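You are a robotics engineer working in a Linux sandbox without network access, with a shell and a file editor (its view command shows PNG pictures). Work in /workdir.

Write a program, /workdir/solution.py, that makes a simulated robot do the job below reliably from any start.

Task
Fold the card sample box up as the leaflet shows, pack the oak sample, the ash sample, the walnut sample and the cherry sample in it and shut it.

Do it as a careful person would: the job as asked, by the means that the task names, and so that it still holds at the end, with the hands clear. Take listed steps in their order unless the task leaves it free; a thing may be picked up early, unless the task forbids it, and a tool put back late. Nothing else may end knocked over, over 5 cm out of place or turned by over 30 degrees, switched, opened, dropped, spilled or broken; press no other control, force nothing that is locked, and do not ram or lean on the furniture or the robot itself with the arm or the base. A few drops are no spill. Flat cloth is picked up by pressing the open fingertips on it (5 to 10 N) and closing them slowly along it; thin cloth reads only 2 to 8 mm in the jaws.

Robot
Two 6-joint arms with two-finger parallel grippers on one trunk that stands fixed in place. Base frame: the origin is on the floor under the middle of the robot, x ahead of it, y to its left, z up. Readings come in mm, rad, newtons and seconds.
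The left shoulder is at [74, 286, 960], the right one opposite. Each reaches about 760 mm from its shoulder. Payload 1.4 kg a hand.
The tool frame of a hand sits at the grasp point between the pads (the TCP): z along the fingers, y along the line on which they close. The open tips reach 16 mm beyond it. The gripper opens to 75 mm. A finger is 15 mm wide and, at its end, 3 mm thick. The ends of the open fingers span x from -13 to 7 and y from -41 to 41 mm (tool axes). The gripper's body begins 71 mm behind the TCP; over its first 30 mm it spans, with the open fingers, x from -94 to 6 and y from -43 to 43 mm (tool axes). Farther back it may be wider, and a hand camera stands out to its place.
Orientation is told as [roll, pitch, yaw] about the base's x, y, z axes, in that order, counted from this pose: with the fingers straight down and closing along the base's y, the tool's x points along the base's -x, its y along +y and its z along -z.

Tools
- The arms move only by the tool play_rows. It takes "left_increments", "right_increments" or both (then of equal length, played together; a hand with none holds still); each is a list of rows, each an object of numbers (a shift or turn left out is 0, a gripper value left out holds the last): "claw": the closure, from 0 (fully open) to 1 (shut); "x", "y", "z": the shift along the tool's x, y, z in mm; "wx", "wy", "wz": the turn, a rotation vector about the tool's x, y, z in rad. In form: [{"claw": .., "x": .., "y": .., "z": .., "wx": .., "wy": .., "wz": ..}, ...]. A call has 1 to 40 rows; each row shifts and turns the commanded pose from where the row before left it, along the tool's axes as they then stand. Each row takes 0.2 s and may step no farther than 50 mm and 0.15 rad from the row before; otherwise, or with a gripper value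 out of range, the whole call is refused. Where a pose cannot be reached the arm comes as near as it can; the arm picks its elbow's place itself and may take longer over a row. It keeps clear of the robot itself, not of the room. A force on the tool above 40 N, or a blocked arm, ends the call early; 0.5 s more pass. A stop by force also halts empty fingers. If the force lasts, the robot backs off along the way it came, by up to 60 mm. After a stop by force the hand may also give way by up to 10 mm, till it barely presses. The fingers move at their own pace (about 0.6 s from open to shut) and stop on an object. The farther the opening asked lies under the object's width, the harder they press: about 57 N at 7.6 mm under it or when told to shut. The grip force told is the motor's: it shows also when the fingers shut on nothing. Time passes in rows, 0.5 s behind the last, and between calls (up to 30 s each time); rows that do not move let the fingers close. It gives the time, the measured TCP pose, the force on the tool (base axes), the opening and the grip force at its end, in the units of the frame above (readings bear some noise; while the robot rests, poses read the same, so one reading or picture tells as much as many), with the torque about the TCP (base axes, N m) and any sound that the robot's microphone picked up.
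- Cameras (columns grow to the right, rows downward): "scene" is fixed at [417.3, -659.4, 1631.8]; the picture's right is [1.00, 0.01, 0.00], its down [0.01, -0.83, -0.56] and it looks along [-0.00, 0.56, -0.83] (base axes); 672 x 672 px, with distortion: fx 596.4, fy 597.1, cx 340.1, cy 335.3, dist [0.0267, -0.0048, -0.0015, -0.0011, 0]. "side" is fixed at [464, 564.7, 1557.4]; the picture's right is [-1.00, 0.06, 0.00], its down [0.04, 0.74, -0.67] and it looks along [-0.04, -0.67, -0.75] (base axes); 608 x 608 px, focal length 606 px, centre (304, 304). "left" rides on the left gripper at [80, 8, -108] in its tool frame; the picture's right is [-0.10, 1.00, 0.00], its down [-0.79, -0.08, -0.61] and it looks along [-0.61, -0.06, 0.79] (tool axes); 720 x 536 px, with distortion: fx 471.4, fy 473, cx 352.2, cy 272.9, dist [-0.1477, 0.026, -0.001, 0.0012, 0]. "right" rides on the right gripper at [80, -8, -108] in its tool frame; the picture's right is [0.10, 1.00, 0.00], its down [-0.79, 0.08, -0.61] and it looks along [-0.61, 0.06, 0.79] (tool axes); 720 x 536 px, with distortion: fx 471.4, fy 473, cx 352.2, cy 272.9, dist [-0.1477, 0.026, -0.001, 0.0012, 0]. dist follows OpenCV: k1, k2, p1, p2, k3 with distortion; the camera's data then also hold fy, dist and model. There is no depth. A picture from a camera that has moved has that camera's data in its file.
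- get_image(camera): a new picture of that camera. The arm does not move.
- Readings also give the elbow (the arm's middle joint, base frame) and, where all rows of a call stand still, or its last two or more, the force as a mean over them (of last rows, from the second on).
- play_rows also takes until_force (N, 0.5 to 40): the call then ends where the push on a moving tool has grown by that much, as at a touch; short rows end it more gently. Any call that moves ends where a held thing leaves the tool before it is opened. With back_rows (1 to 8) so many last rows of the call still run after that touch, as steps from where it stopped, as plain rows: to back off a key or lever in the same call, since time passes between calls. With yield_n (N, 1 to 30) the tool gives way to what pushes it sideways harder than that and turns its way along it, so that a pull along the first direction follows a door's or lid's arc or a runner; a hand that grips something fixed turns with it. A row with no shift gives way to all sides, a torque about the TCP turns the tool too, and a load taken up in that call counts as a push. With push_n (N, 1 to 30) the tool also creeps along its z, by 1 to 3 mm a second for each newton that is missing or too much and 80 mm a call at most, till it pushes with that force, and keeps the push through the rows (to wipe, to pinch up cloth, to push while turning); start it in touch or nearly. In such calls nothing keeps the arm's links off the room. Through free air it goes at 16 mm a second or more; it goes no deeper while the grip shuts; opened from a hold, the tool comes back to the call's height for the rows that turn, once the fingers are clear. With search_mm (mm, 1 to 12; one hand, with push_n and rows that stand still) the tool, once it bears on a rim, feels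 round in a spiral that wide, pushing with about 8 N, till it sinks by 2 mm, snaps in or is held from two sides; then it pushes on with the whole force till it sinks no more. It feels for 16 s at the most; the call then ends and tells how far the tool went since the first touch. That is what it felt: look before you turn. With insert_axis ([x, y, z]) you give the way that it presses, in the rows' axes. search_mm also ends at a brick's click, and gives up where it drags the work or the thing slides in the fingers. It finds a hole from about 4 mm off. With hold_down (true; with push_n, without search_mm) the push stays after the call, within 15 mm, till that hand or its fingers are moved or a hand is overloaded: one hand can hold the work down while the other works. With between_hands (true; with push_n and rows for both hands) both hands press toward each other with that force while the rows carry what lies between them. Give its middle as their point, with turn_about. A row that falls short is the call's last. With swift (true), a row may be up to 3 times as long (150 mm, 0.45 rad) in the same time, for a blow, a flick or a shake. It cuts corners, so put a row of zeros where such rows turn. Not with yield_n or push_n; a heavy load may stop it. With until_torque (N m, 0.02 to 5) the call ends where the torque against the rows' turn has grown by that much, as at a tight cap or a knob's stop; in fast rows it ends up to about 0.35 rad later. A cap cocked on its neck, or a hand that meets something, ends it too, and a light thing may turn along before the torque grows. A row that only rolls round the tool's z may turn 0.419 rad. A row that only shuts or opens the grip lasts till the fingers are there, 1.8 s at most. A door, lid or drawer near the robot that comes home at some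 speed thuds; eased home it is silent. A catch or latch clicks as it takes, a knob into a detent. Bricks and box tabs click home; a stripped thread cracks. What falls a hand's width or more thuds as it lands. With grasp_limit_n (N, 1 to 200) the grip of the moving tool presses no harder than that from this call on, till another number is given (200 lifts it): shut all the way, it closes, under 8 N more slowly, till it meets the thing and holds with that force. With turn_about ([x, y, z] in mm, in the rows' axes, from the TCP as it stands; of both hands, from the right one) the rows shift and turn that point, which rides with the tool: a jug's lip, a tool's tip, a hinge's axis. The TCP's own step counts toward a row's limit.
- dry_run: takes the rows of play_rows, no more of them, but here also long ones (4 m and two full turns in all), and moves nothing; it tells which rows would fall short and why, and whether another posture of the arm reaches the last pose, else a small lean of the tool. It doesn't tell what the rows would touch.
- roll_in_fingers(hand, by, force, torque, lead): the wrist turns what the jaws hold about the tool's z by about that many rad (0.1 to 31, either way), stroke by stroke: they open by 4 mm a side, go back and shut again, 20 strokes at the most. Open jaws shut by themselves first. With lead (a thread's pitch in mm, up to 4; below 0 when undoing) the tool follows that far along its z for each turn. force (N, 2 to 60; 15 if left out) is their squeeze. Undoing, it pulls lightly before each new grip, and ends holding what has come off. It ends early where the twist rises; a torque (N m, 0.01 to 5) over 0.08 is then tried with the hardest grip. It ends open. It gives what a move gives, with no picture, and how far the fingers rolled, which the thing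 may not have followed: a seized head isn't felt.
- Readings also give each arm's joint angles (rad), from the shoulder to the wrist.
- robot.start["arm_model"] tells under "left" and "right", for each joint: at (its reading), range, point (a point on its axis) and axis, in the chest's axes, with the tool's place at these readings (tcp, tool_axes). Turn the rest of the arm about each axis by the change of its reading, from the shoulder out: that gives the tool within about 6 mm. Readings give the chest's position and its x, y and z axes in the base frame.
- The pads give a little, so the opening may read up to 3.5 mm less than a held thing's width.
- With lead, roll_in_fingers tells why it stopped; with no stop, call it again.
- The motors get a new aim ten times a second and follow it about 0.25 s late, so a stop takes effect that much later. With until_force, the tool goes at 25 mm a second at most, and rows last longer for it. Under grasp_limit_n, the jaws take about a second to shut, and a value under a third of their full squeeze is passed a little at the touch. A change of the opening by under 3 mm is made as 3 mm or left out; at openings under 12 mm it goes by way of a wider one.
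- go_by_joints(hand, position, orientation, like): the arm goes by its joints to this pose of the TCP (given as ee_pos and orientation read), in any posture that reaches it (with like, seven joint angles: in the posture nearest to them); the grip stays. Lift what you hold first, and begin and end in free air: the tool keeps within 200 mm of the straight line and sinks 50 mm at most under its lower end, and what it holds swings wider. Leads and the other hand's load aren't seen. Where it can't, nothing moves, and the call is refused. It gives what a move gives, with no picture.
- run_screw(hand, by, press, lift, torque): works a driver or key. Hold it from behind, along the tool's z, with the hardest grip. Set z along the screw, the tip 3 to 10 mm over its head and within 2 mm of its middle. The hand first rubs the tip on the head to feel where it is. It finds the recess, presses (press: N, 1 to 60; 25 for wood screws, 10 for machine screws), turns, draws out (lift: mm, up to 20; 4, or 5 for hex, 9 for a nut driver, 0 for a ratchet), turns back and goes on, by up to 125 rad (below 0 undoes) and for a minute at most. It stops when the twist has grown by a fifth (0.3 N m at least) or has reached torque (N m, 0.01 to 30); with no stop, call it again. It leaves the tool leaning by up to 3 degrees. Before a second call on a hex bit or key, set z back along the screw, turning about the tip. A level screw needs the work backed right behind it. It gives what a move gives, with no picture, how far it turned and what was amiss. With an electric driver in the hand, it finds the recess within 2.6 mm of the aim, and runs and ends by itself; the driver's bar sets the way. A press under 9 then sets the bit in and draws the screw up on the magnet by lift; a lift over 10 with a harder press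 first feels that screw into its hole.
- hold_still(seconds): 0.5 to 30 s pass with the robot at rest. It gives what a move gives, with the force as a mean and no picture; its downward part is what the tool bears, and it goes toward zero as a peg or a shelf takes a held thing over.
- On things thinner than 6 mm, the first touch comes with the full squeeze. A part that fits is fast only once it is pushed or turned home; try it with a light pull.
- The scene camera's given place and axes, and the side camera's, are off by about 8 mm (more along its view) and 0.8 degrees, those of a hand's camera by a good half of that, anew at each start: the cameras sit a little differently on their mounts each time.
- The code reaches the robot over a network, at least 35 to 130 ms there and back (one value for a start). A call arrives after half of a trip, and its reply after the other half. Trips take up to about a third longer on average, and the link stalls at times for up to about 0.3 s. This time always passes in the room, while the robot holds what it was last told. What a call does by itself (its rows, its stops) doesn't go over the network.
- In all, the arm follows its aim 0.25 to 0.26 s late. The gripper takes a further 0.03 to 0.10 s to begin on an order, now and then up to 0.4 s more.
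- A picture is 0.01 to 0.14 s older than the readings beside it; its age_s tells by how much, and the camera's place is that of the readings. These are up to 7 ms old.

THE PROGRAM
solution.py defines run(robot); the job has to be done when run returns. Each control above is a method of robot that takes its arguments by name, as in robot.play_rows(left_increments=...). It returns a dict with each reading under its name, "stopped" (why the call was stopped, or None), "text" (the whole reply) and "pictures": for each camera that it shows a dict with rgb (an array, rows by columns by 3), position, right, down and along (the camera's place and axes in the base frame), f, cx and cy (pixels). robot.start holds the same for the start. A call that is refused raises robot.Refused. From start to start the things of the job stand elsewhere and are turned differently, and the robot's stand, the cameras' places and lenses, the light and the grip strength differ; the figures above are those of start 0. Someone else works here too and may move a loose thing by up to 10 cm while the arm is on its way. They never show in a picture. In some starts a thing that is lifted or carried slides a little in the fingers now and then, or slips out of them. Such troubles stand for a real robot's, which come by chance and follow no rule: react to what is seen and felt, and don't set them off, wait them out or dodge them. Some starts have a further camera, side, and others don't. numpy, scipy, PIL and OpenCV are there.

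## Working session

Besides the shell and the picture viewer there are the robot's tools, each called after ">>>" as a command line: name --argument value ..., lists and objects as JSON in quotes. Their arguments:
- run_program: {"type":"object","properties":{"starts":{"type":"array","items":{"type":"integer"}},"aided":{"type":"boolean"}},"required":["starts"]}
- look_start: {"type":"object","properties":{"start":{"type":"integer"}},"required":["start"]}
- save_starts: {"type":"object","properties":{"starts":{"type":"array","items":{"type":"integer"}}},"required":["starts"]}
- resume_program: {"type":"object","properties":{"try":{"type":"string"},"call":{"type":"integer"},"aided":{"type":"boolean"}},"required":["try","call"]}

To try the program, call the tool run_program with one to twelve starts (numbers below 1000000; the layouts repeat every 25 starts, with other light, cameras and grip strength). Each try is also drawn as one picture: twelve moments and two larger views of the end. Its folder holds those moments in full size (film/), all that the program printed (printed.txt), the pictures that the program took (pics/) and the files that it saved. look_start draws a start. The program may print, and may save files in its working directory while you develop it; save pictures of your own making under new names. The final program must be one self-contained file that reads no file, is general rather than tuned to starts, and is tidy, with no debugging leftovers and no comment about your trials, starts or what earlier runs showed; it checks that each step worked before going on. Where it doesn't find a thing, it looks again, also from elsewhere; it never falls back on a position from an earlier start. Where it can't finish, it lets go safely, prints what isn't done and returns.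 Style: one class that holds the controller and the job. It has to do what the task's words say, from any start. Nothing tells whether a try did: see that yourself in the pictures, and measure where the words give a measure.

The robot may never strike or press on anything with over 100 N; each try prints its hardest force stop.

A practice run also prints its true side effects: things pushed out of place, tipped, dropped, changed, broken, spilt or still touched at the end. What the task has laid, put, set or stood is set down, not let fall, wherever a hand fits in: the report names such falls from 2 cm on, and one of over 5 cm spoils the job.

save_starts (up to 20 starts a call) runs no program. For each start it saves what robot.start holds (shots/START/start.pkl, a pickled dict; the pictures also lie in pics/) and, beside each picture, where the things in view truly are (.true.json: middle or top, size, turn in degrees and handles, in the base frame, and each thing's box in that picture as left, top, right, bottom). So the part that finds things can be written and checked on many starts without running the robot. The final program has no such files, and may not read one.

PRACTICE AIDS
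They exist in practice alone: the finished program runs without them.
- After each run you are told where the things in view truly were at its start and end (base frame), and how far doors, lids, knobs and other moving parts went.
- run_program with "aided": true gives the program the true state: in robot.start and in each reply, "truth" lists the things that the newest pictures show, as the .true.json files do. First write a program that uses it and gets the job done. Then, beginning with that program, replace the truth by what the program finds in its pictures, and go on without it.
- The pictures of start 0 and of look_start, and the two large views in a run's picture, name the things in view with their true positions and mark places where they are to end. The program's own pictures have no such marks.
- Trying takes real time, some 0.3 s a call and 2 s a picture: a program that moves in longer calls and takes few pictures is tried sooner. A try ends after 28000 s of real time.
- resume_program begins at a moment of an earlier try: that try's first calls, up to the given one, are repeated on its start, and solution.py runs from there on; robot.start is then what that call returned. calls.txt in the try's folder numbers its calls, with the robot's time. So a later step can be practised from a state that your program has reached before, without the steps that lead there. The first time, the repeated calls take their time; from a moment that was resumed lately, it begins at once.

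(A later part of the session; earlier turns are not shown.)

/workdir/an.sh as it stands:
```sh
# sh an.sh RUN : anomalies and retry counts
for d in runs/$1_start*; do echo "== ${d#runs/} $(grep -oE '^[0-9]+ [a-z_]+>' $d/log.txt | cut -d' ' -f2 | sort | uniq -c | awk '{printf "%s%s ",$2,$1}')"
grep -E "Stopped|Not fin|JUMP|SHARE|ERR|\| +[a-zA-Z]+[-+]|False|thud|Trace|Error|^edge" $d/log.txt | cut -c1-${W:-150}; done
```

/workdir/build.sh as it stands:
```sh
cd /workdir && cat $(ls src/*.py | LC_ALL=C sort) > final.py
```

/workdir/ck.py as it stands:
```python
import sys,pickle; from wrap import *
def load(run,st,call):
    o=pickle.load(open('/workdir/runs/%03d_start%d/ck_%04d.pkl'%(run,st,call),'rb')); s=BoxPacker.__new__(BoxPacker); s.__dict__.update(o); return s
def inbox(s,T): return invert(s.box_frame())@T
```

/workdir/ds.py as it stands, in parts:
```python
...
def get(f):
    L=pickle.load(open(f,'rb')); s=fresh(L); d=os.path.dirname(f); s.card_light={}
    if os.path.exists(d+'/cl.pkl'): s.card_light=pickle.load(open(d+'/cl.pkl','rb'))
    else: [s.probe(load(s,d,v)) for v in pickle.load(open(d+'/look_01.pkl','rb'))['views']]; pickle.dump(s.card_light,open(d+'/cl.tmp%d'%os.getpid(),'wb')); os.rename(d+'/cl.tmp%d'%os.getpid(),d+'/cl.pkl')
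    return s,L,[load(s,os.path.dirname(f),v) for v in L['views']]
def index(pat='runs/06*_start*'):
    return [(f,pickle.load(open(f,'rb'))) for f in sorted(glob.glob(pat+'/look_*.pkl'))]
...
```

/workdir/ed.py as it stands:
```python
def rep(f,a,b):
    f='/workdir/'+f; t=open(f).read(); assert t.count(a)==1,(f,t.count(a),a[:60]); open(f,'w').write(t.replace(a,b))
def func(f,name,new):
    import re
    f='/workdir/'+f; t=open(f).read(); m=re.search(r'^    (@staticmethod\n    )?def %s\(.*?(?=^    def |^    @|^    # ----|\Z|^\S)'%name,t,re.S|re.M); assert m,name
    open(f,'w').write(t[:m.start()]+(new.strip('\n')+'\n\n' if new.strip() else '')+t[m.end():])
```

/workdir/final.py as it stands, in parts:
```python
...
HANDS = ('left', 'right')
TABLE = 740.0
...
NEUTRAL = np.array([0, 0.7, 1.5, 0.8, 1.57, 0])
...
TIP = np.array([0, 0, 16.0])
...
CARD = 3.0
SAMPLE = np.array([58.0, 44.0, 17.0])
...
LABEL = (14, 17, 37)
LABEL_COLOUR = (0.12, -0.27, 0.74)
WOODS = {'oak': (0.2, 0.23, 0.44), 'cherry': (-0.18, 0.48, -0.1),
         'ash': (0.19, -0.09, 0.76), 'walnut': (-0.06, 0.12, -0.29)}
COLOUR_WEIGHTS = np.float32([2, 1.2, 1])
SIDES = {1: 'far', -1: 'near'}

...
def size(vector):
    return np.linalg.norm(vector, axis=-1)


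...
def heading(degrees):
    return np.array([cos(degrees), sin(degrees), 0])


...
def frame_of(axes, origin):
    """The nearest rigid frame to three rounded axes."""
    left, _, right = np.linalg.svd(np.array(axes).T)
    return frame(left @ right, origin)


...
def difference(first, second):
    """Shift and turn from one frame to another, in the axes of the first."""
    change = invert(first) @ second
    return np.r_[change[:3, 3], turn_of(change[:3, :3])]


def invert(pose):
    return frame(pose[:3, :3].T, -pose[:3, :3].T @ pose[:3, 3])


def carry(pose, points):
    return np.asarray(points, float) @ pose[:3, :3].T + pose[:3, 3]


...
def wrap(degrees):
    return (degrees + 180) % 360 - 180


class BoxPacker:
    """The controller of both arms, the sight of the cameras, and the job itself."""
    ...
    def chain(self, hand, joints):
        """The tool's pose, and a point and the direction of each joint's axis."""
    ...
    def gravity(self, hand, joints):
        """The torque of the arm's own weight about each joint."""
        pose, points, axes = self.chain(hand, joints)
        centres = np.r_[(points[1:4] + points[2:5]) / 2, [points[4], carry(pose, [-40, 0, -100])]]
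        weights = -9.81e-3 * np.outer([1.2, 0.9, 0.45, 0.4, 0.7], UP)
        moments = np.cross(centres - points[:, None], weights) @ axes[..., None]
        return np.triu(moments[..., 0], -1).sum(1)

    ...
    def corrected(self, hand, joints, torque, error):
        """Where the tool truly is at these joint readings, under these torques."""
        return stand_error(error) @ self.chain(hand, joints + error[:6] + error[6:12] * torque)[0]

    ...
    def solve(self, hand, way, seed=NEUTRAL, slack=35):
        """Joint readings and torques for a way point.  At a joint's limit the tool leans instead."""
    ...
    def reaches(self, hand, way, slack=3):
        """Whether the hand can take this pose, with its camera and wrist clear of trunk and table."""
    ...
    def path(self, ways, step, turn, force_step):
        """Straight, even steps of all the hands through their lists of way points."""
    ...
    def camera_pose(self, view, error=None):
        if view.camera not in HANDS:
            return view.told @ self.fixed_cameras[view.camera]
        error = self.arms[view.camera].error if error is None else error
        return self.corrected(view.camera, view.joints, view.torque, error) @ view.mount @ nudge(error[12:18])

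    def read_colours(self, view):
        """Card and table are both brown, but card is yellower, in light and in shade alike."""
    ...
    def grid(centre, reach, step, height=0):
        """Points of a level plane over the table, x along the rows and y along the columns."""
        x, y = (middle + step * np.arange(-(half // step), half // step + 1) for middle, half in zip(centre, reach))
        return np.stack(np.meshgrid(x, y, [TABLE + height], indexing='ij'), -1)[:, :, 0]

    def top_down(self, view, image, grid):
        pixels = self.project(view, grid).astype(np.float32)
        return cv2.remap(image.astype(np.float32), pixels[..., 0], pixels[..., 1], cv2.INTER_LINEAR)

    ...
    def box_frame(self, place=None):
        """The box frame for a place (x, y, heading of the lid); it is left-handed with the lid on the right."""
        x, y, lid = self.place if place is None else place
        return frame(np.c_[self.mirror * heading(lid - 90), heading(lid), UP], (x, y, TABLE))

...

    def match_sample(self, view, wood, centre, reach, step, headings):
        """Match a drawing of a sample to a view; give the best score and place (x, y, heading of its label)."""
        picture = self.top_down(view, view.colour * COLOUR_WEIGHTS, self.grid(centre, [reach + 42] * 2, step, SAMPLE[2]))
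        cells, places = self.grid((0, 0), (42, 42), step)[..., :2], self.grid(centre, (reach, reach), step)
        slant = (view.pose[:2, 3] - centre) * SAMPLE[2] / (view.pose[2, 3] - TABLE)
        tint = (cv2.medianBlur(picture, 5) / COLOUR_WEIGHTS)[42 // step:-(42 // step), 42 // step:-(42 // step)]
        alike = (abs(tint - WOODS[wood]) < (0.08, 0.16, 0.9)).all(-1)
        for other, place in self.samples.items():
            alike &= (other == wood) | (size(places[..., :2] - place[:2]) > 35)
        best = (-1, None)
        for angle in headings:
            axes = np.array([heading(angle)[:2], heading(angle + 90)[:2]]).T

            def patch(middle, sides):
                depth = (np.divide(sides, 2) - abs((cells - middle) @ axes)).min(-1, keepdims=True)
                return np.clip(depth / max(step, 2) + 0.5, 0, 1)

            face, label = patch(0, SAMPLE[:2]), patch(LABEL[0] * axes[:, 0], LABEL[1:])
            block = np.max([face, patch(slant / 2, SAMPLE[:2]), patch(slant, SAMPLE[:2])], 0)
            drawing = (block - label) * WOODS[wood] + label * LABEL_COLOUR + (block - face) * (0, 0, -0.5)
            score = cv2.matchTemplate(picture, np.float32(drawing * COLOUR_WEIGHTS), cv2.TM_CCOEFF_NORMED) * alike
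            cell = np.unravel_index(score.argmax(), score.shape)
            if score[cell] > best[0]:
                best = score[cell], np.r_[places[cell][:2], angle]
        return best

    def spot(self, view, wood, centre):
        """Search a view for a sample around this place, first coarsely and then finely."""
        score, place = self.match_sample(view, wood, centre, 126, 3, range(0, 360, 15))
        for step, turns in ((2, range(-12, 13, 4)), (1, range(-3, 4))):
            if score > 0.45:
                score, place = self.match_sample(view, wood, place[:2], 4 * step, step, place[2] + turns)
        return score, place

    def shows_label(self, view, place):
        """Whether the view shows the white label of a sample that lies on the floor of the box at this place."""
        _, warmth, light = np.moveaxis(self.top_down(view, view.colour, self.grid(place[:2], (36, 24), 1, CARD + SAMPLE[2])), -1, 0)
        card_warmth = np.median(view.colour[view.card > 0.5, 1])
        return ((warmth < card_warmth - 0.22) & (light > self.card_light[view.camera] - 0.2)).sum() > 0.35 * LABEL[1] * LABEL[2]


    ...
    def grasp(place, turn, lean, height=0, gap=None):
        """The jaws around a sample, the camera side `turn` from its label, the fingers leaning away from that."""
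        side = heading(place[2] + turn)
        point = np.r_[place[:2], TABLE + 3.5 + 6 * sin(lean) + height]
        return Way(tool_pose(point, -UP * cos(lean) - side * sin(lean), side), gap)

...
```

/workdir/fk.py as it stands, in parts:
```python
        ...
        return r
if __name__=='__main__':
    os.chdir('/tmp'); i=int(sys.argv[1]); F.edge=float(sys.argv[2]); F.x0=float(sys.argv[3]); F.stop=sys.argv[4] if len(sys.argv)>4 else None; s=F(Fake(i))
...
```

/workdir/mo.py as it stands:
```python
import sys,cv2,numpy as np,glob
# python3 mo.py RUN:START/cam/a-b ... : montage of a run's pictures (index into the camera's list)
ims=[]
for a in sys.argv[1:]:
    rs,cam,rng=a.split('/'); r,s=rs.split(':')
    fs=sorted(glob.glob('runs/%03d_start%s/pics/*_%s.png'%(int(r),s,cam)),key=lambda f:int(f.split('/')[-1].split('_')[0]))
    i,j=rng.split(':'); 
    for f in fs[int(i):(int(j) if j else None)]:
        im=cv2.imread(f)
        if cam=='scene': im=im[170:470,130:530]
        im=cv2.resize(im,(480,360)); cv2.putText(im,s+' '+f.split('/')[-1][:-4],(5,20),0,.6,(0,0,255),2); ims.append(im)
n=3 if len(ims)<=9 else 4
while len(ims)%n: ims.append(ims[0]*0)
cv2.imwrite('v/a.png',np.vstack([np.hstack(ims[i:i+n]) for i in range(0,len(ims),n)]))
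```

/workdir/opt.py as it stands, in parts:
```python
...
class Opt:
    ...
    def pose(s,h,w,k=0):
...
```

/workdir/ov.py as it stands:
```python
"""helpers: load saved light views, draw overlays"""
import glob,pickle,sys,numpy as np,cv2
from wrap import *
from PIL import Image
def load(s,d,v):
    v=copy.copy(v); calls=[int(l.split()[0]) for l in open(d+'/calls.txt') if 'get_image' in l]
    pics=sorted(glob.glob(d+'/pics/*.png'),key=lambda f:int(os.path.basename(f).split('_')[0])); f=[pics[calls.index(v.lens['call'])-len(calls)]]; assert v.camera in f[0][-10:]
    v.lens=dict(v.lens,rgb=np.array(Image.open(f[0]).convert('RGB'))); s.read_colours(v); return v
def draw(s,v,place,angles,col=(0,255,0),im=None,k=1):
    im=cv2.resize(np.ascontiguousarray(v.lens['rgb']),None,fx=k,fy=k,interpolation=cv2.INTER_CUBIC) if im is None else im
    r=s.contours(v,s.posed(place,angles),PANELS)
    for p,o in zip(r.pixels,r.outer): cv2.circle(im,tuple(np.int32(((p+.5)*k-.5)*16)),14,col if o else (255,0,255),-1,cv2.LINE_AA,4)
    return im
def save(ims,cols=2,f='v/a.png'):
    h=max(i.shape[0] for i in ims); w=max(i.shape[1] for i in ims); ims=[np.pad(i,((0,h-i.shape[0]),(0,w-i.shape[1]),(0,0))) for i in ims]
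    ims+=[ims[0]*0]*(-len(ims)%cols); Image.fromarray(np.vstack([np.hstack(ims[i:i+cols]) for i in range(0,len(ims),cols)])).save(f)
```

View /workdir/v/a.png

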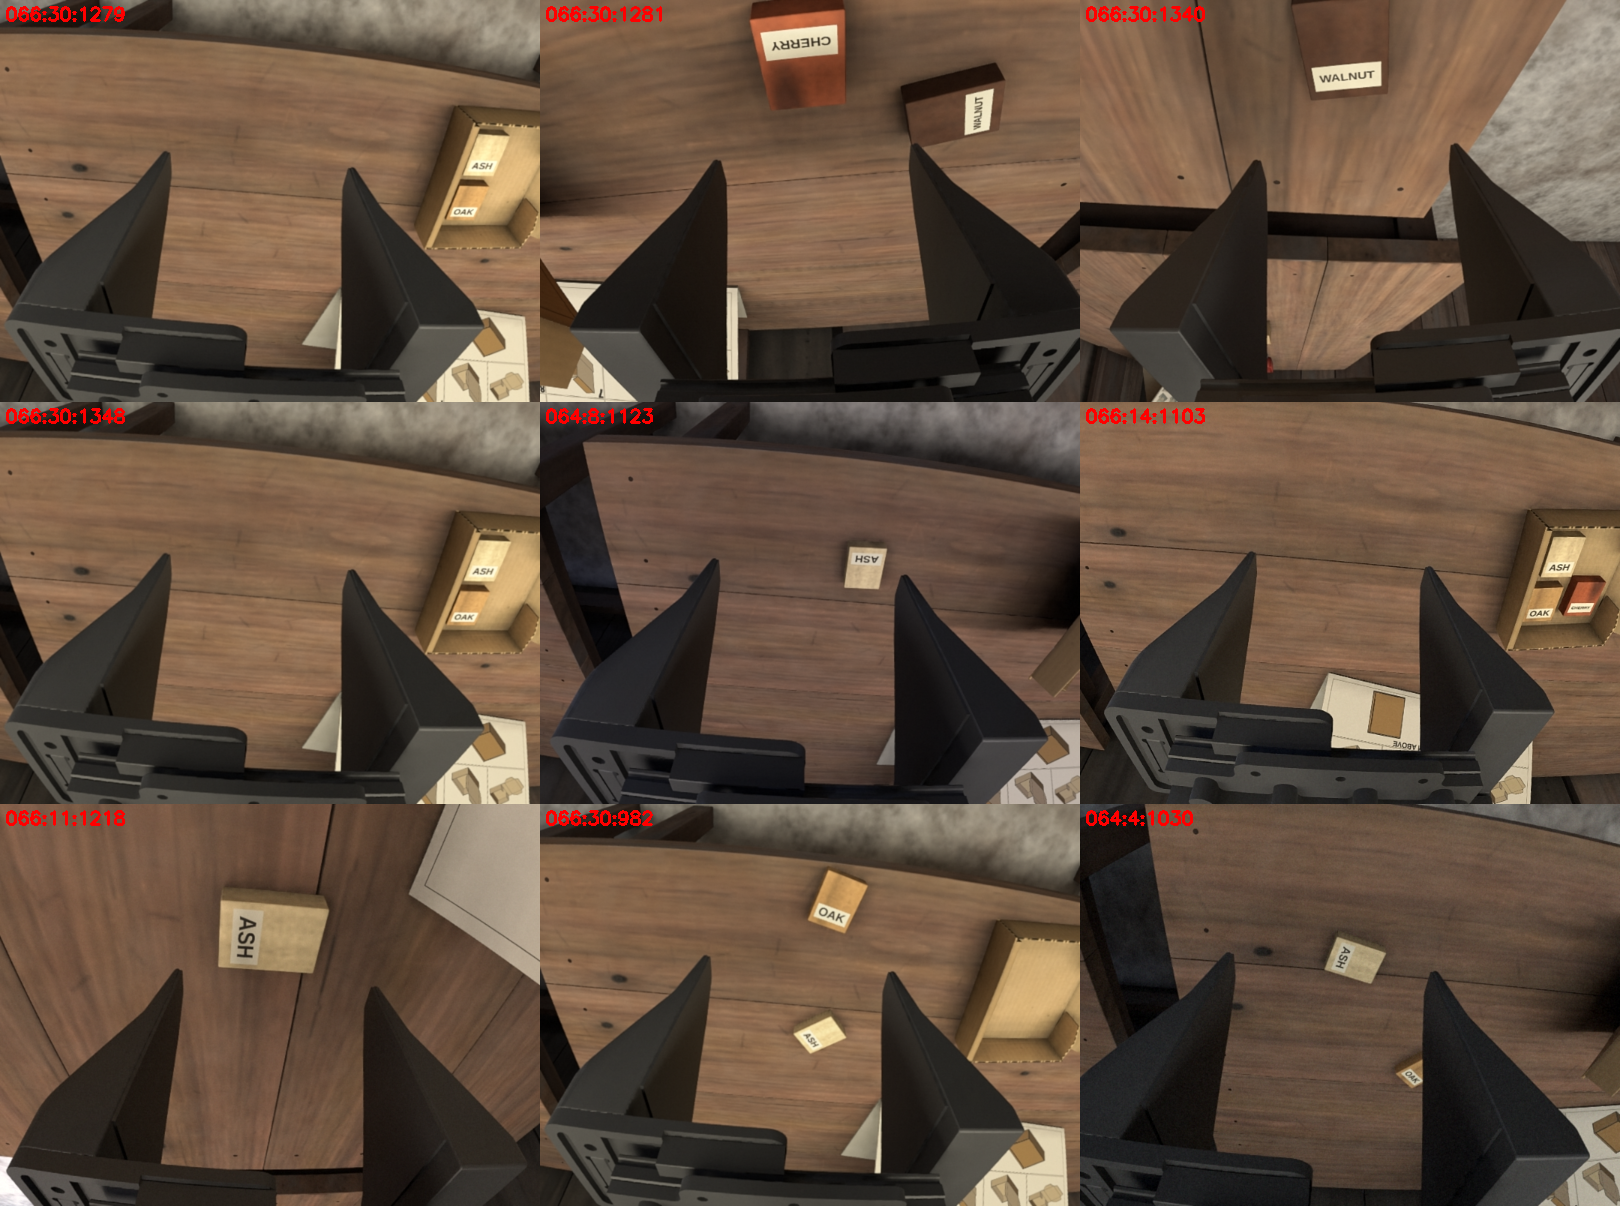

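```bash
cd /workdir && cat > hv.py <<'E'
"""dataset of hover pictures"""
from ov import *
from ck import load as loadck
def hovers(d):
    calls=[l.split()[-1] for l in open(d+'/calls.txt')]; g=[i+1 for i,c in enumerate(calls) if c=='get_image']
    pics=sorted(glob.glob(d+'/pics/*.png'),key=lambda f:int(os.path.basename(f).split('_')[0]))[-len(g):]
    for l in open(d+'/log.txt'):
        if l.startswith('  S '):
            t=l.split(); c=int(t[1]); k=g.index(c)
            if g[k-1]==c-1:
                while g[k-1]==g[k]-1: k-=1
                k-=1
            yield g[k],pics[k],t[2],float(t[3]),l.strip()
if __name__=='__main__':
    ims=[]
    for d in sorted(glob.glob('runs/06[46]_start*')):
        n=0
        for c,f,w,sc,l in hovers(d):
            if sc<.66 and n<2 and len(ims)<16:
                n+=1; im=cv2.resize(cv2.imread(f),(420,312)); cv2.putText(im,d[5:]+l[1:20],(5,300),0,.6,(0,255,255),2); ims.append(im)
    while len(ims)%4: ims.append(ims[0]*0)
    cv2.imwrite('v/a.png',np.vstack([np.hstack(ims[i:i+4]) for i in range(0,len(ims),4)]))
E
python3 hv.py; cat > q.py <<'E'
from ck import *
s=load(66,0,1194); s.robot=None; print(s.samples,s.arms['left'].points[0])
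p=s.samples['walnut']
for lean in(8,15,21):
  for turn in (0,180):
    w=s.grasp(p,turn,lean)
    try: q=s.solve('left',w,slack=90)[0]; a=s.arms['left']; T=s.corrected('left',q,s.gravity('left',q),a.error); print(lean,turn,q*57.3,np.degrees(size(difference(T,w.pose)[3:])),s.reaches('left',w,2),carry(w.pose,CAMERA),carry(w.pose,WRIST))
    except Exception as e: print(lean,turn,e)
E
python3 q.py
```

```text
{'ash': array([ 383.8, -131. , -175.9]), 'oak': array([ 459.6, -125.7, -176. ]), 'cherry': array([ 456. ,  -72.8, -176. ]), 'walnut': array([331., 346., 189.])} [ 60.2 299.9 919. ]
8 0 [ -8.7  21.6 134.6  13.1  92.8  -1.4] 0.06580208547336769 True [225.3 329.3 866.6] [348.9 348.8 931.7]
8 180 [  17.2   31.9  132.8   29.1  117.2 -112.3] 50.64055846649175 False [436.7 362.7 866.6] [313.1 343.2 931.7]
15 0 [ -8.7  16.7 142.4   3.1  92.7  -1.5] 0.06412227646827028 True [211.3 327.  853.4] [326.2 345.2 933.2]
15 180 [  15.2   34.5  126.6   37.5  114.2 -112.3] 52.687327931984115 False [450.7 365.  853.4] [335.8 346.8 933.2]
21 0 [ -8.7  13.2 149.   -6.   92.6  -1.6] 0.06161723506419522 False [200.8 325.4 840.7] [306.8 342.2 932.3]
21 180 [  13.6   37.4  120.9   44.5  111.7 -112.3] 54.41257602398751 False [461.2 366.6 840.7] [355.2 349.8 932.3]Traceback (most recent call last):
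  File "/workdir/hv.py", line 18, in <module>
    for c,f,w,sc,l in hovers(d):
                      ~~~~~~^^^
  File "/workdir/hv.py", line 5, in hovers
    calls=[l.split()[-1] for l in open(d+'/calls.txt')]; g=[i+1 for i,c in enumerate(calls) if c=='get_image']
                                  ~~~~^^^^^^^^^^^^^^^^
FileNotFoundError: [Errno 2] No such file or directory: 'runs/066_start13/calls.txt'
```

View /workdir/v/a.png

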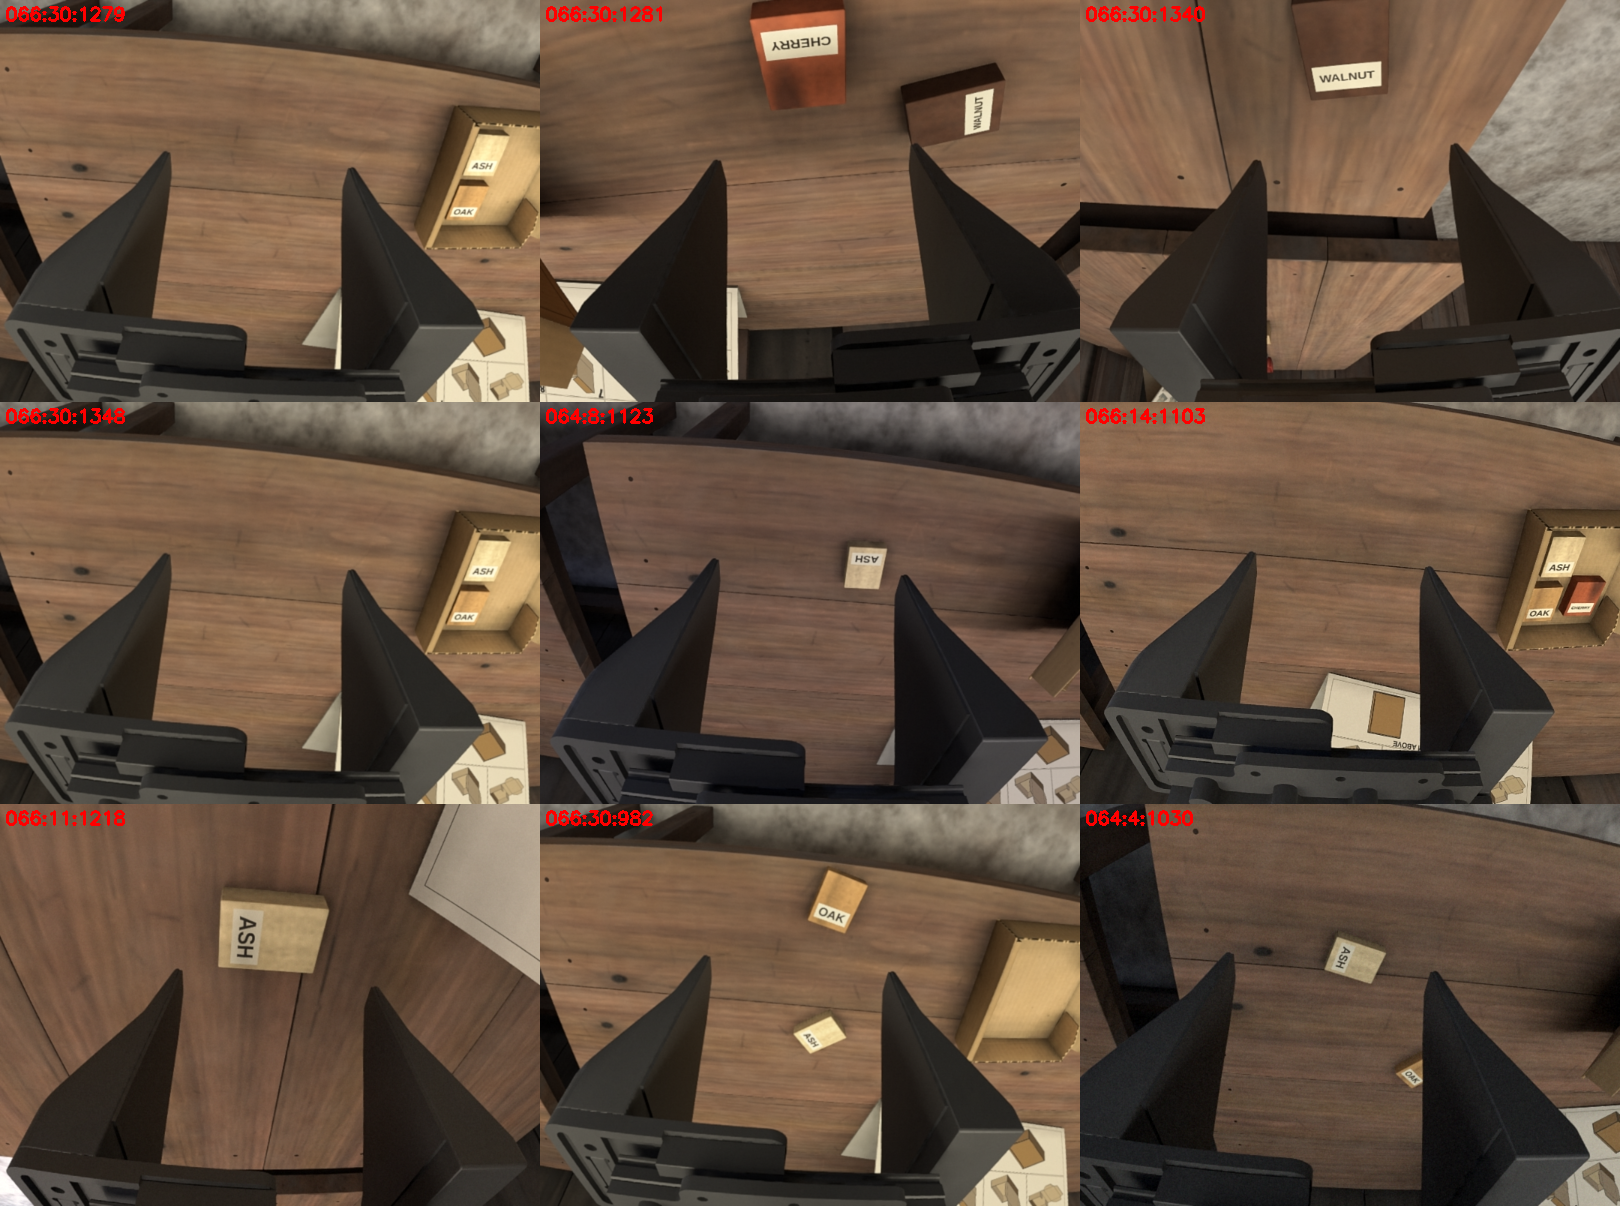

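```bash
cd /workdir && for s in 13 17; do tail -3 runs/066_start$s/log.txt | cut -c1-200; ls runs/066_start$s | tr '\n' ' '; tail -1 runs/066_start$s/trace.txt | cut -c1-220; done; free -g | head -2; mkdir -p old/broken; mv runs/066_start13 runs/066_start17 old/broken/; python3 hv.py
```

```text
  S 104 oak 0.70 err [0,2,0] moved [-2,2] True
156 slide> [1,25,-2]  | 
174 slide> [0,8,0]  | 
ck_0096.pkl ck_0124.pkl ck_0174.pkl final_used.py log.txt look_01.pkl look_02.pkl pics printed.txt sightings.pkl solution.py steps.txt trace.txt 204 sight | p[-143,-306,250] e[0,0,0] F[0,-1,-1] w[0,0,0] g75/0 | p[-91,142,50] e[-2,1,-2] F[2,-4,-6] w[0,0,0] g75/0 | box [-1,0,0]  
174 pinch> [1,-6,1] ns=16 | 
   STOP 187 stopped in row 4 (right hand): the held thing left the tool; the commanded pose is now the measured one [] clock: 362.8/left_ee_pos: [389.9, 180.7, 931.0]/left_orientation: [-0.021, -0.094
197 pinch> [5,-6,2] fs=5 | 
ck_0050.pkl ck_0077.pkl ck_0101.pkl ck_0151.pkl ck_0174.pkl final_used.py log.txt look_01.pkl look_02.pkl look_03.pkl pics printed.txt sightings.pkl solution.py steps.txt trace.txt 209 pinch | p[90,-20,3] e[1,0,0] F[0,0,-26] w[0,0,-25] g45/15 | p[-9,301,180] e[-2,-2,-5] F[0,0,-1] w[0,0,0] g75/0 | box [1,0,0]  fs=29
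               total        used        free      shared  buff/cache   available
Mem:               3           0           3           0           0           3
```

View /workdir/v/a.png

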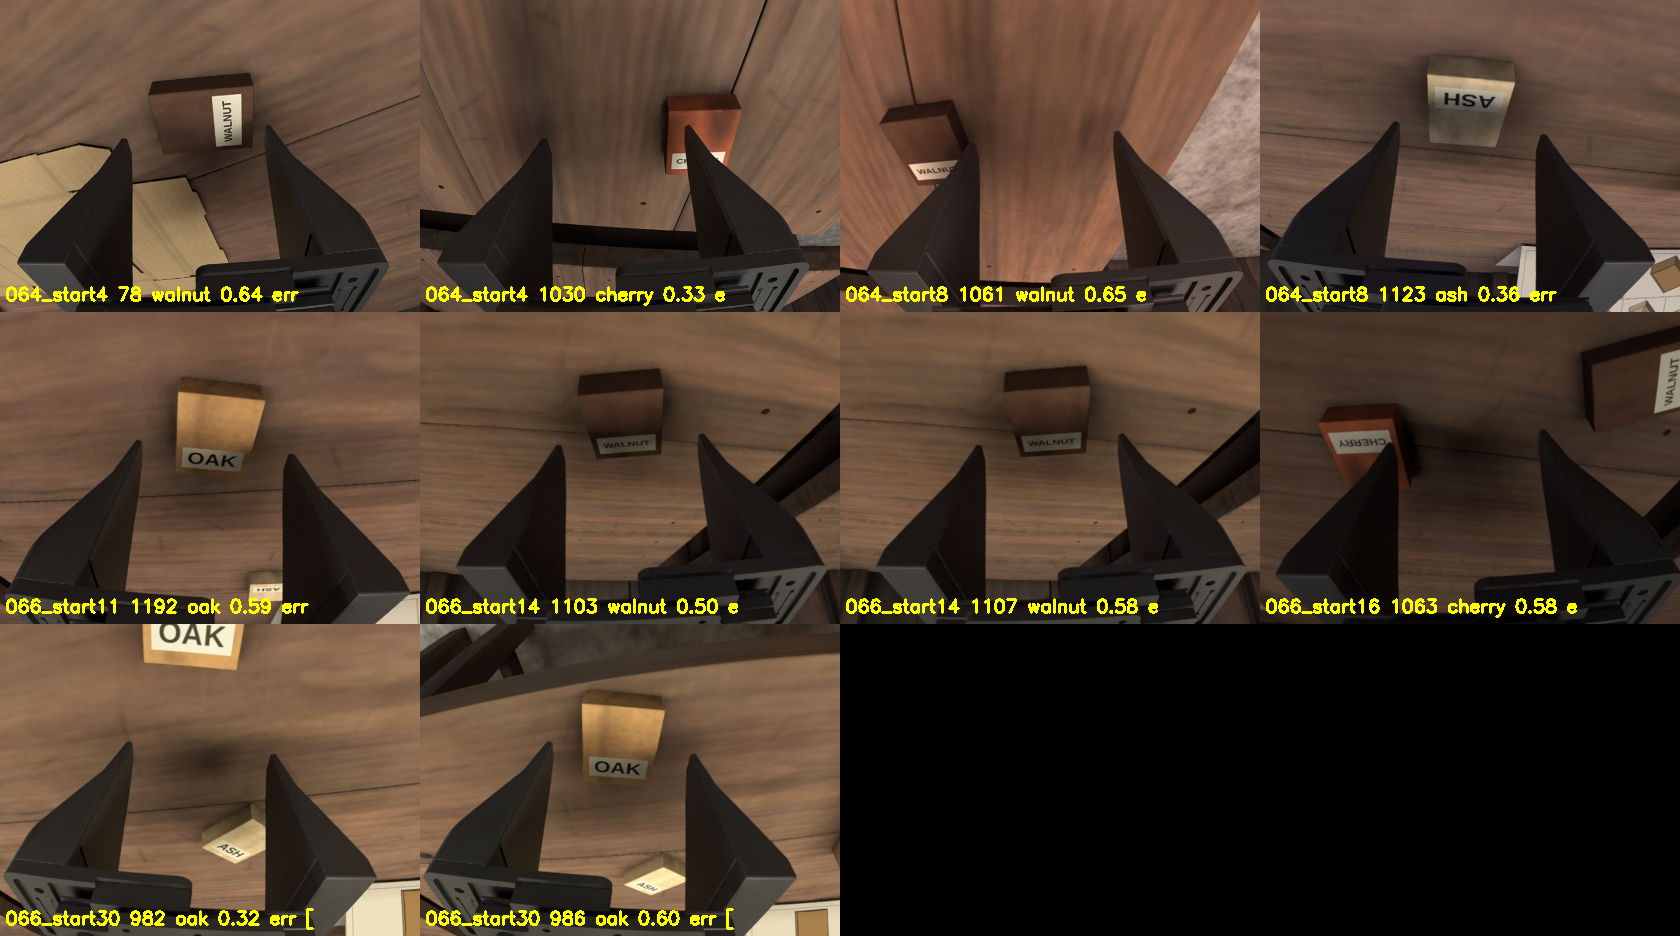

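```bash
cd /workdir
cat > hd.py <<'E'
from hv import *
import json
def build():
    out=[]
    for d in sorted(glob.glob('runs/06[46]_start*')):
        cks=sorted(int(f[-8:-4]) for f in glob.glob(d+'/ck_*.pkl')); run,st=int(d[5:8]),int(d.split('start')[1])
        mounts={v.camera:v.mount for v in pickle.load(open(d+'/look_01.pkl','rb'))['views'] if v.camera in HANDS}
        for c,f,w,sc,l in hovers(d):
            s=loadck(run,st,max(k for k in cks if k<c)); h=f[:-4].split('_')[-1]; J=json.load(open(f[:-4]+'.json'))
            if h not in HANDS: continue
            v=SimpleNamespace(camera=h,lens={k:np.array(x) if isinstance(x,list) else x for k,x in J.items()},mount=mounts[h]); v.told=frame_of([J['right'],J['down'],J['along']],J['position'])
            T=v.told@invert(v.mount); v.joints=least_squares(lambda q:difference(s.chain(h,q)[0],T)*[1,1,1,200,200,200],NEUTRAL,bounds=s.arms[h].limits).x
            v.torque=s.gravity(h,v.joints); v.pose=s.camera_pose(v); t=s.T[w+' sample']; p=np.r_[carry(s.G,[*t['centre'][:2],0])[:2],t['yaw']-90]
            tip=carry(s.corrected(h,v.joints,v.torque,s.arms[h].error),TIP)
            out.append(dict(tag=d[5:]+l[1:],f=f,v=v,w=w,true=p,tip=tip,colour=s.table_colour,samples=s.samples))
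    pickle.dump(out,open('v/hov.pkl','wb')); print(len(out))
def view(x):
    s=BoxPacker.__new__(BoxPacker); s.table_colour=x['colour']; s.samples=dict(x['samples']); v=copy.copy(x['v']); v.lens=dict(v.lens,rgb=np.array(Image.open(x['f']).convert('RGB'))); s.read_colours(v); return s,v
if __name__=='__main__': build()
E
python3 hd.py && cat > q.py <<'E'
from hd import *
import final
from multiprocessing import Pool
X=[x for x in pickle.load(open('v/hov.pkl','rb')) if size(x['tip'][:2]-x['true'][:2])<12]
def one(a):
    x,W=a; final.COLOUR_WEIGHTS=np.float32(W); s,v=view(x); sc,p=s.spot(v,x['w'],x['tip'][:2])
    tint=s.top_down(v,v.colour,s.grid(x['true'][:2]-8*heading(x['true'][2])[:2],(3,3),1,17)).reshape(-1,3).mean(0)-WOODS[x['w']]
    return sc,size(p[:2]-x['true'][:2]),abs(wrap(p[2]-x['true'][2])),x['tip'][2]-740,*tint
for W in([2,1.2,1],[2,1.2,.5],[3,2,.5],[3,1.2,.6]):
    R=np.array(Pool(2).map(one,[(x,W) for x in X])); ok=(R[:,1]<8)&(R[:,2]<10)
    for nm,m in(('high',R[:,3]>60),('low',R[:,3]<=60)): print(W,nm,m.sum(),'wrong',(m&~ok).sum(),'score',np.percentile(R[m&ok,0],[0,5,25,50])*100,'err',np.percentile(R[m&ok,1],[50,90,100]))
print('tint',np.percentile(R[:,4:],[0,2,50,98,100],0)*100)
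print([x['tag'][:34] for x,o in zip(X,ok) if not o])
E
time python3 q.py
```

```text
223
[2, 1.2, 1] high 91 wrong 9 score [66.4 68.9 83.6 86.3] err [1.8 4.5 7.5]
[2, 1.2, 1] low 78 wrong 17 score [58.7 67.6 74.3 78.1] err [1.9 3.9 5.7]
[2, 1.2, 0.5] high 91 wrong 7 score [73.2 76.5 86.5 88.9] err [1.8 5.  7.5]
[2, 1.2, 0.5] low 78 wrong 14 score [61.7 70.6 79.7 84. ] err [2.2 4.4 7.4]
[3, 2, 0.5] high 91 wrong 5 score [75.6 80.3 88.  90.3] err [1.8 4.9 7.5]
[3, 2, 0.5] low 78 wrong 14 score [68.9 76.4 83.  87.1] err [2.2 4.3 7.4]
[3, 1.2, 0.6] high 91 wrong 7 score [72.7 76.  86.3 88.7] err [1.8 4.6 7.5]
[3, 1.2, 0.6] low 78 wrong 14 score [61.5 70.5 79.8 84.2] err [2.2 4.3 7.4]
tint [[  -7.4  -43.6 -142.5]
 [  -6.9  -10.9 -102.6]
 [  -0.6    3.2  -24. ]
 [   6.1   12.8   11.1]
 [  22.4   26.9   16.1]]
['064_start23 1131 oak 0.88 err [10,', '064_start23 1133 oak 0.68 err [11,', '064_start23 1253 walnut 0.87 err [', '064_start23 1255 walnut 0.76 err [', '064_start4 1030 cherry 0.33 err [-', '064_start8 997 cherry 0.76 err [11', '064_start8 999 cherry 0.83 err [8,', '064_start8 1061 walnut 0.65 err [-', '064_start8 1123 ash 0.36 err [-29,', '064_start8 1133 ash 0.34 err [-29,', '064_start8 1143 ash 0.35 err [-29,', '064_start8 1153 ash 0.37 err [-29,', '064_start8 1163 ash 0.43 err [-31,', '066_start0 102 walnut 0.79 err [0,', '066_start11 54 cherry 0.83 err [3,', '066_start11 1218 ash 0.90 err [-7,', '066_start14 1065 cherry 0.89 err [', '066_start16 1063 cherry 0.58 err [', '066_start30 1340 walnut 0.80 err [', '066_start30 1350 walnut 0.81 err [', '066_start9 54 cherry 0.78 err [0,4']
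real	0m51.960s
user	1m36.811s
sys	0m2.147s
```

```bash
cd /workdir && cat > e1.py <<'E'
from ed import *
f='src/5_spot.py'
func(f,'match_sample','''    def match_sample(self, view, wood, centre, reach, step, headings, close):
        """Match a drawing of a sample to a view; give the best score and place (x, y, heading of its label)."""
        weights = CLOSE_WEIGHTS if close else COLOUR_WEIGHTS
        picture = self.top_down(view, view.colour, self.grid(centre, [reach + 42] * 2, step, SAMPLE[2]))
        cells, places = self.grid((0, 0), (42, 42), step)[..., :2], self.grid(centre, (reach, reach), step)
        slant = (view.pose[:2, 3] - centre) * SAMPLE[2] / (view.pose[2, 3] - TABLE)
        tint = cv2.medianBlur(picture, 5)[42 // step:-(42 // step), 42 // step:-(42 // step)]
        alike = (abs(tint - WOODS[wood]) < (0.08, 0.16, 0.9)).all(-1) | close
        for other, place in self.samples.items():
            alike &= (other == wood) | (size(places[..., :2] - place[:2]) > 35)
        best = (-1, None)
        for angle in headings:
            axes = np.array([heading(angle)[:2], heading(angle + 90)[:2]]).T

            def patch(middle, sides):
                depth = (np.divide(sides, 2) - abs((cells - middle) @ axes)).min(-1, keepdims=True)
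                return np.clip(depth / max(step, 2) + 0.5, 0, 1)

            face, label = patch(0, SAMPLE[:2]), patch(LABEL[0] * axes[:, 0], LABEL[1:])
            block = np.max([face, patch(slant / 2, SAMPLE[:2]), patch(slant, SAMPLE[:2])], 0)
            drawing = (block - label) * WOODS[wood] + label * LABEL_COLOUR + (block - face) * (0, 0, -0.5)
            score = cv2.matchTemplate(picture * weights, np.float32(drawing * weights), cv2.TM_CCOEFF_NORMED) * alike
            cell = np.unravel_index(score.argmax(), score.shape)
            if score[cell] > best[0]:
                best = score[cell], np.r_[places[cell][:2], angle]
        return best
''')
func(f,'spot','''    def spot(self, view, wood, centre, close=False):
        """Search a view for a sample around this place, first coarsely and then finely."""
        score, place = self.match_sample(view, wood, centre, 126, 3, range(0, 360, 15), close)
        for step, turns in ((2, range(-12, 13, 4)), (1, range(-3, 4))):
            if score > 0.45:
                score, place = self.match_sample(view, wood, place[:2], 4 * step, step, place[2] + turns, close)
        return score, place
''')
rep('src/1_head.py',"COLOUR_WEIGHTS = np.float32([2, 1.2, 1])\n","# How much each counts from afar, and from close by, where the hand casts its shadow.\nCOLOUR_WEIGHTS = np.float32([2, 1.2, 1])\nCLOSE_WEIGHTS = np.float32([3, 2, 0.5])\n")
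E
python3 e1.py && sh build.sh && cat > q.py <<'E'
from hd import *
import final
from multiprocessing import Pool
X=[x for x in pickle.load(open('v/hov.pkl','rb')) if size(x['tip'][:2]-x['true'][:2])<12]
def one(a):
    x,W=a; final.CLOSE_WEIGHTS=np.float32(W); s,v=view(x); sc,p=s.spot(v,x['w'],x['tip'][:2],True)
    s.samples['x']=x['true']; sc2,_=s.spot(v,x['w'],x['tip'][:2],True)
    return sc,size(p[:2]-x['true'][:2]),abs(wrap(p[2]-x['true'][2])),x['tip'][2]-740,sc2
for W in([3,2,.5],[4,2.5,.3],[3,3,.5]):
    R=np.array(Pool(2).map(one,[(x,W) for x in X])); ok=(R[:,1]<13)&(R[:,2]<10)
    for nm,m in(('high',R[:,3]>60),('low',R[:,3]<=60)): print(W,nm,m.sum(),'wrong',(m&~ok).sum(),'score',np.percentile(R[m&ok,0],[0,5,25,50])*100,'err',np.percentile(R[m&ok,1],[50,90,100]),'decoy',np.percentile(R[m&ok,4],[50,90,98,100])*100)
    print([x['tag'][:25]+' %.2f %.0f %.0f'%tuple(r[:3]) for x,o,r in zip(X,ok,R) if not o])
E
time python3 q.py
```

```text
[3, 2, 0.5] high 91 wrong 1 score [75.6 80.4 88.1 90.3] err [ 1.9  5.2 11.2] decoy [42.7 61.7 65.9 67.8]
[3, 2, 0.5] low 78 wrong 6 score [74.4 76.4 81.3 87. ] err [ 2.2  4.6 11.7] decoy [42.3 56.9 63.6 65.1]
['064_start23 1133 oak 0.68 0.89 14 1', '064_start4 1030 cherry 0. 0.70 57 1', '064_start8 1061 walnut 0. 0.68 78 1', '066_start0 102 walnut 0.7 0.74 58 2', '066_start11 1218 ash 0.90 0.92 19 2', '066_start16 1063 cherry 0 0.64 63 5', '066_start9 54 cherry 0.78 0.86 56 2']
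[4, 2.5, 0.3] high 91 wrong 1 score [76.9 80.8 89.3 91.8] err [ 1.9  5.1 11.2] decoy [43.7 63.5 67.1 67.9]
[4, 2.5, 0.3] low 78 wrong 6 score [75.7 81.9 86.6 89.1] err [ 2.1  4.8 11.7] decoy [43.9 60.7 65.8 66.6]
['064_start23 1133 oak 0.68 0.93 14 1', '064_start4 1030 cherry 0. 0.75 57 1', '064_start8 1061 walnut 0. 0.69 78 2', '066_start0 102 walnut 0.7 0.72 58 2', '066_start11 1218 ash 0.90 0.94 19 2', '066_start16 1063 cherry 0 0.67 63 5', '066_start9 54 cherry 0.78 0.87 56 2']
[3, 3, 0.5] high 91 wrong 1 score [76.6 81.4 88.9 90.9] err [ 1.8  5.2 11.2] decoy [42.2 62.8 66.8 67.9]
[3, 3, 0.5] low 78 wrong 6 score [74.1 79.5 83.3 87.6] err [ 2.2  4.9 11.7] decoy [42.  60.4 65.3 66.9]
['064_start23 1133 oak 0.68 0.91 14 1', '064_start4 1030 cherry 0. 0.72 57 1', '064_start8 1061 walnut 0. 0.67 78 1', '066_start0 102 walnut 0.7 0.73 58 2', '066_start11 1218 ash 0.90 0.90 19 2', '066_start16 1063 cherry 0 0.65 63 5', '066_start9 54 cherry 0.78 0.87 56 2']
real	1m2.182s
user	1m56.887s
sys	0m2.007s
```

```bash
cd /workdir && sed -i 's/^CLOSE_WEIGHTS = .*/CLOSE_WEIGHTS = np.float32([4, 2.5, 0.3])/' src/1_head.py && sh build.sh && cat > q.py <<'E'
from ds import *
rows=[]
for d in ['066_start0','066_start30','066_start11','066_start16','064_start8']:
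    f=[f for f,L in index('runs/'+d) if L['act']=='transfer'][-1]; s,L,vs=get(f); s.place,s.angles=L['true']; row=[]
    for v in vs[:2]:
        g=carry(s.box_frame(),s.grid((0,0),(100,85),1,20)-(0,0,740)); im=np.uint8(s.top_down(v,v.lens['rgb'],g)); row.append(cv2.resize(im,None,fx=1.3,fy=1.3))
        print(d,v.camera,[int(s.shows_label(v,np.r_[carry(s.box_frame(),(u,w,0))[:2],0])) for w in(-23,30) for u in(38,-38)],np.median(v.colour[v.card>.5],0))
    rows.append(np.vstack(row))
cv2.imwrite('v/a.png',np.hstack(rows)[...,::-1])
E
python3 q.py
```

```text
066_start0 left [1, 1, 1, 1] [ 0.2  0.3 -0.4]
066_start0 right [1, 1, 1, 0] [0.2 0.1 0.3]
066_start30 left [1, 1, 1, 1] [ 0.2  0.3 -0.4]
066_start30 right [1, 1, 0, 0] [0.2 0.1 0.2]
066_start11 left [1, 1, 1, 1] [ 0.2  0.3 -0.5]
066_start11 right [1, 1, 1, 1] [0.2 0.1 0.1]
066_start16 left [1, 1, 1, 1] [0.2 0.1 0.2]
066_start16 right [1, 1, 1, 1] [ 0.2  0.2 -0.4]
064_start8 left [1, 1, 1, 1] [0.2 0.1 0.2]
064_start8 right [1, 1, 1, 1] [ 0.2  0.2 -0.2]
```

View /workdir/v/a.png

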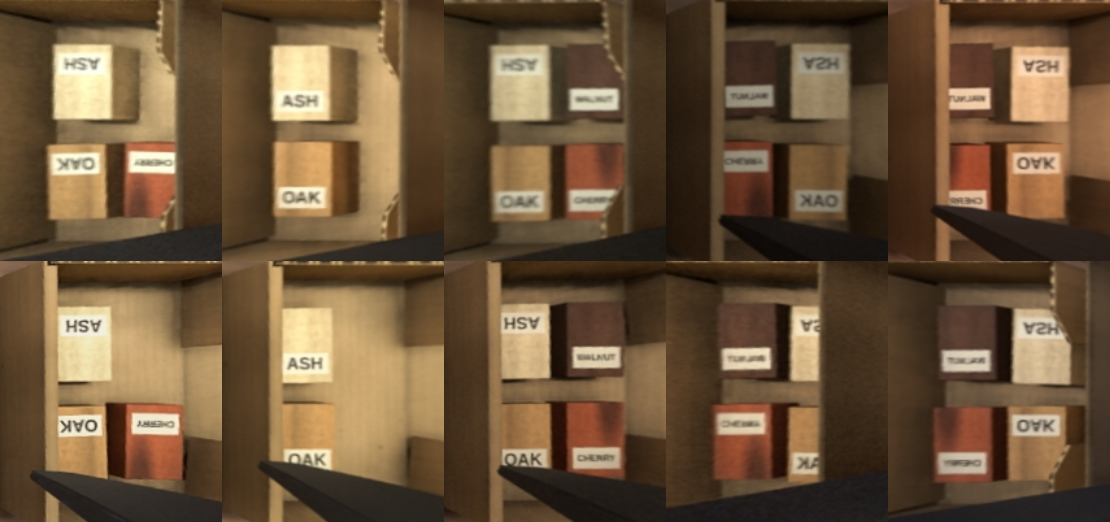

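```bash
cd /workdir && cat > e1.py <<'E'
from ed import *
func('src/5_spot.py','shows_label','''    def label_area(self, view, u, v):
        """How much of a sample's label shows in this slot: it is whiter than the bare floor in the box's middle."""
        def colours(centre, reach, height):
            points = carry(self.box_frame(), self.grid(centre, reach, 1, height - TABLE))
            return self.top_down(view, view.colour, points).reshape(-1, 3)

        _, warmth, light = (colours((u, v), (34, 20), CARD + SAMPLE[2]) - np.median(colours((0, v), (3, 14), CARD), 0)).T
        return ((warmth < -0.17) & (light > -0.3)).sum() / (LABEL[1] * LABEL[2])
''')
E
python3 e1.py; sh build.sh; cat > q.py <<'E'
from ds import *
for d in sorted(glob.glob('runs/06[146]_start*')):
    fs=[f for f,L in index(d) if L['act'] in('transfer','raise_back','hover')]; o=[]
    for f in fs:
        s,L,vs=get(f); s.place,s.angles=L['true']; V_={v.camera:v for v in vs}
        o.append(' '.join('%3d'%(100*s.label_area(V_[s.rear if w<0 else s.front],u,w)) for w in(-23,30) for u in(38,-38)))
    if o: print(d[5:],' | '.join(o[-5:]))
E
python3 q.py
```

```text
061_start12  88 443   0   0 |  86   0   0   0 |  83   0   0   0 |  85   0  89   0 |  86   0  89 105
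061_start19   0   0   0   0 |   0   0   0   0 |   0   0   0   0 |   0   0   0   0
061_start3   0   3   0   0 |   0   0   0   0 |   0   0   0   0 |   0   0  85   0 |   0   0  83   3
064_start1   0   0   0   0 |  91   0   0   0 |  89 119   0   0 |  88 113  87   0 |  83 112  85  93
064_start19   0   0   0   0 |  90   0   0   0 |  92 157   0   0 |  78 153  86   0 |  78 140  85 100
064_start23   0   0   0   0 |  90   0   0   0 |  90 118   0   0 |  86 119  89   0 |  84 106  88  99
064_start4   0   0   0   0 |  82   0   0   0 |  78 107   0   0 |  82 109  66   0 |  83 105  56 103
064_start7   0   0   0   0 |  88   0   0   0 |  90 112   0   0 |  83 120  84   0 |  84 116  83  94
064_start8  85   0   0   0 |  82 104   0   0 |  75 108  88   0 |  74 104  89   0 |  78 106  90 132
066_start0   0   0   0   0 |  90   0   0   0 |  90 163   0   0 |  91 218  86   0 |  86 211  82   0
066_start11  87   0   0   0 |  85   0   0   0 |  86 112   0   0 |  86 116  87   0 |  84 108  84 103
066_start14   0   0   0   0 |  87   0   0   0 |  87 121   0   0 |  86 131  84   0 |  84 137  82  96
066_start15   0   0   0   0 |  94   0   0   0 | 104 379   0   0 | 100 344  85   0 | 103 374  88  96
066_start16   0   0   0   0 |  89   0   0   0 |  88 102   0   0 |  81 106  94   0 |  79 107  96 202
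066_start30  91 201   0   0 |  93 241   0   0 |  92 220   0   0 |  91 206   0   0 |  90 202   0   0
066_start9   0   0   0   0 |  91   0   0   0 |  93 208   0   0 |  84 205  92   0 |  85 326  92  98
```

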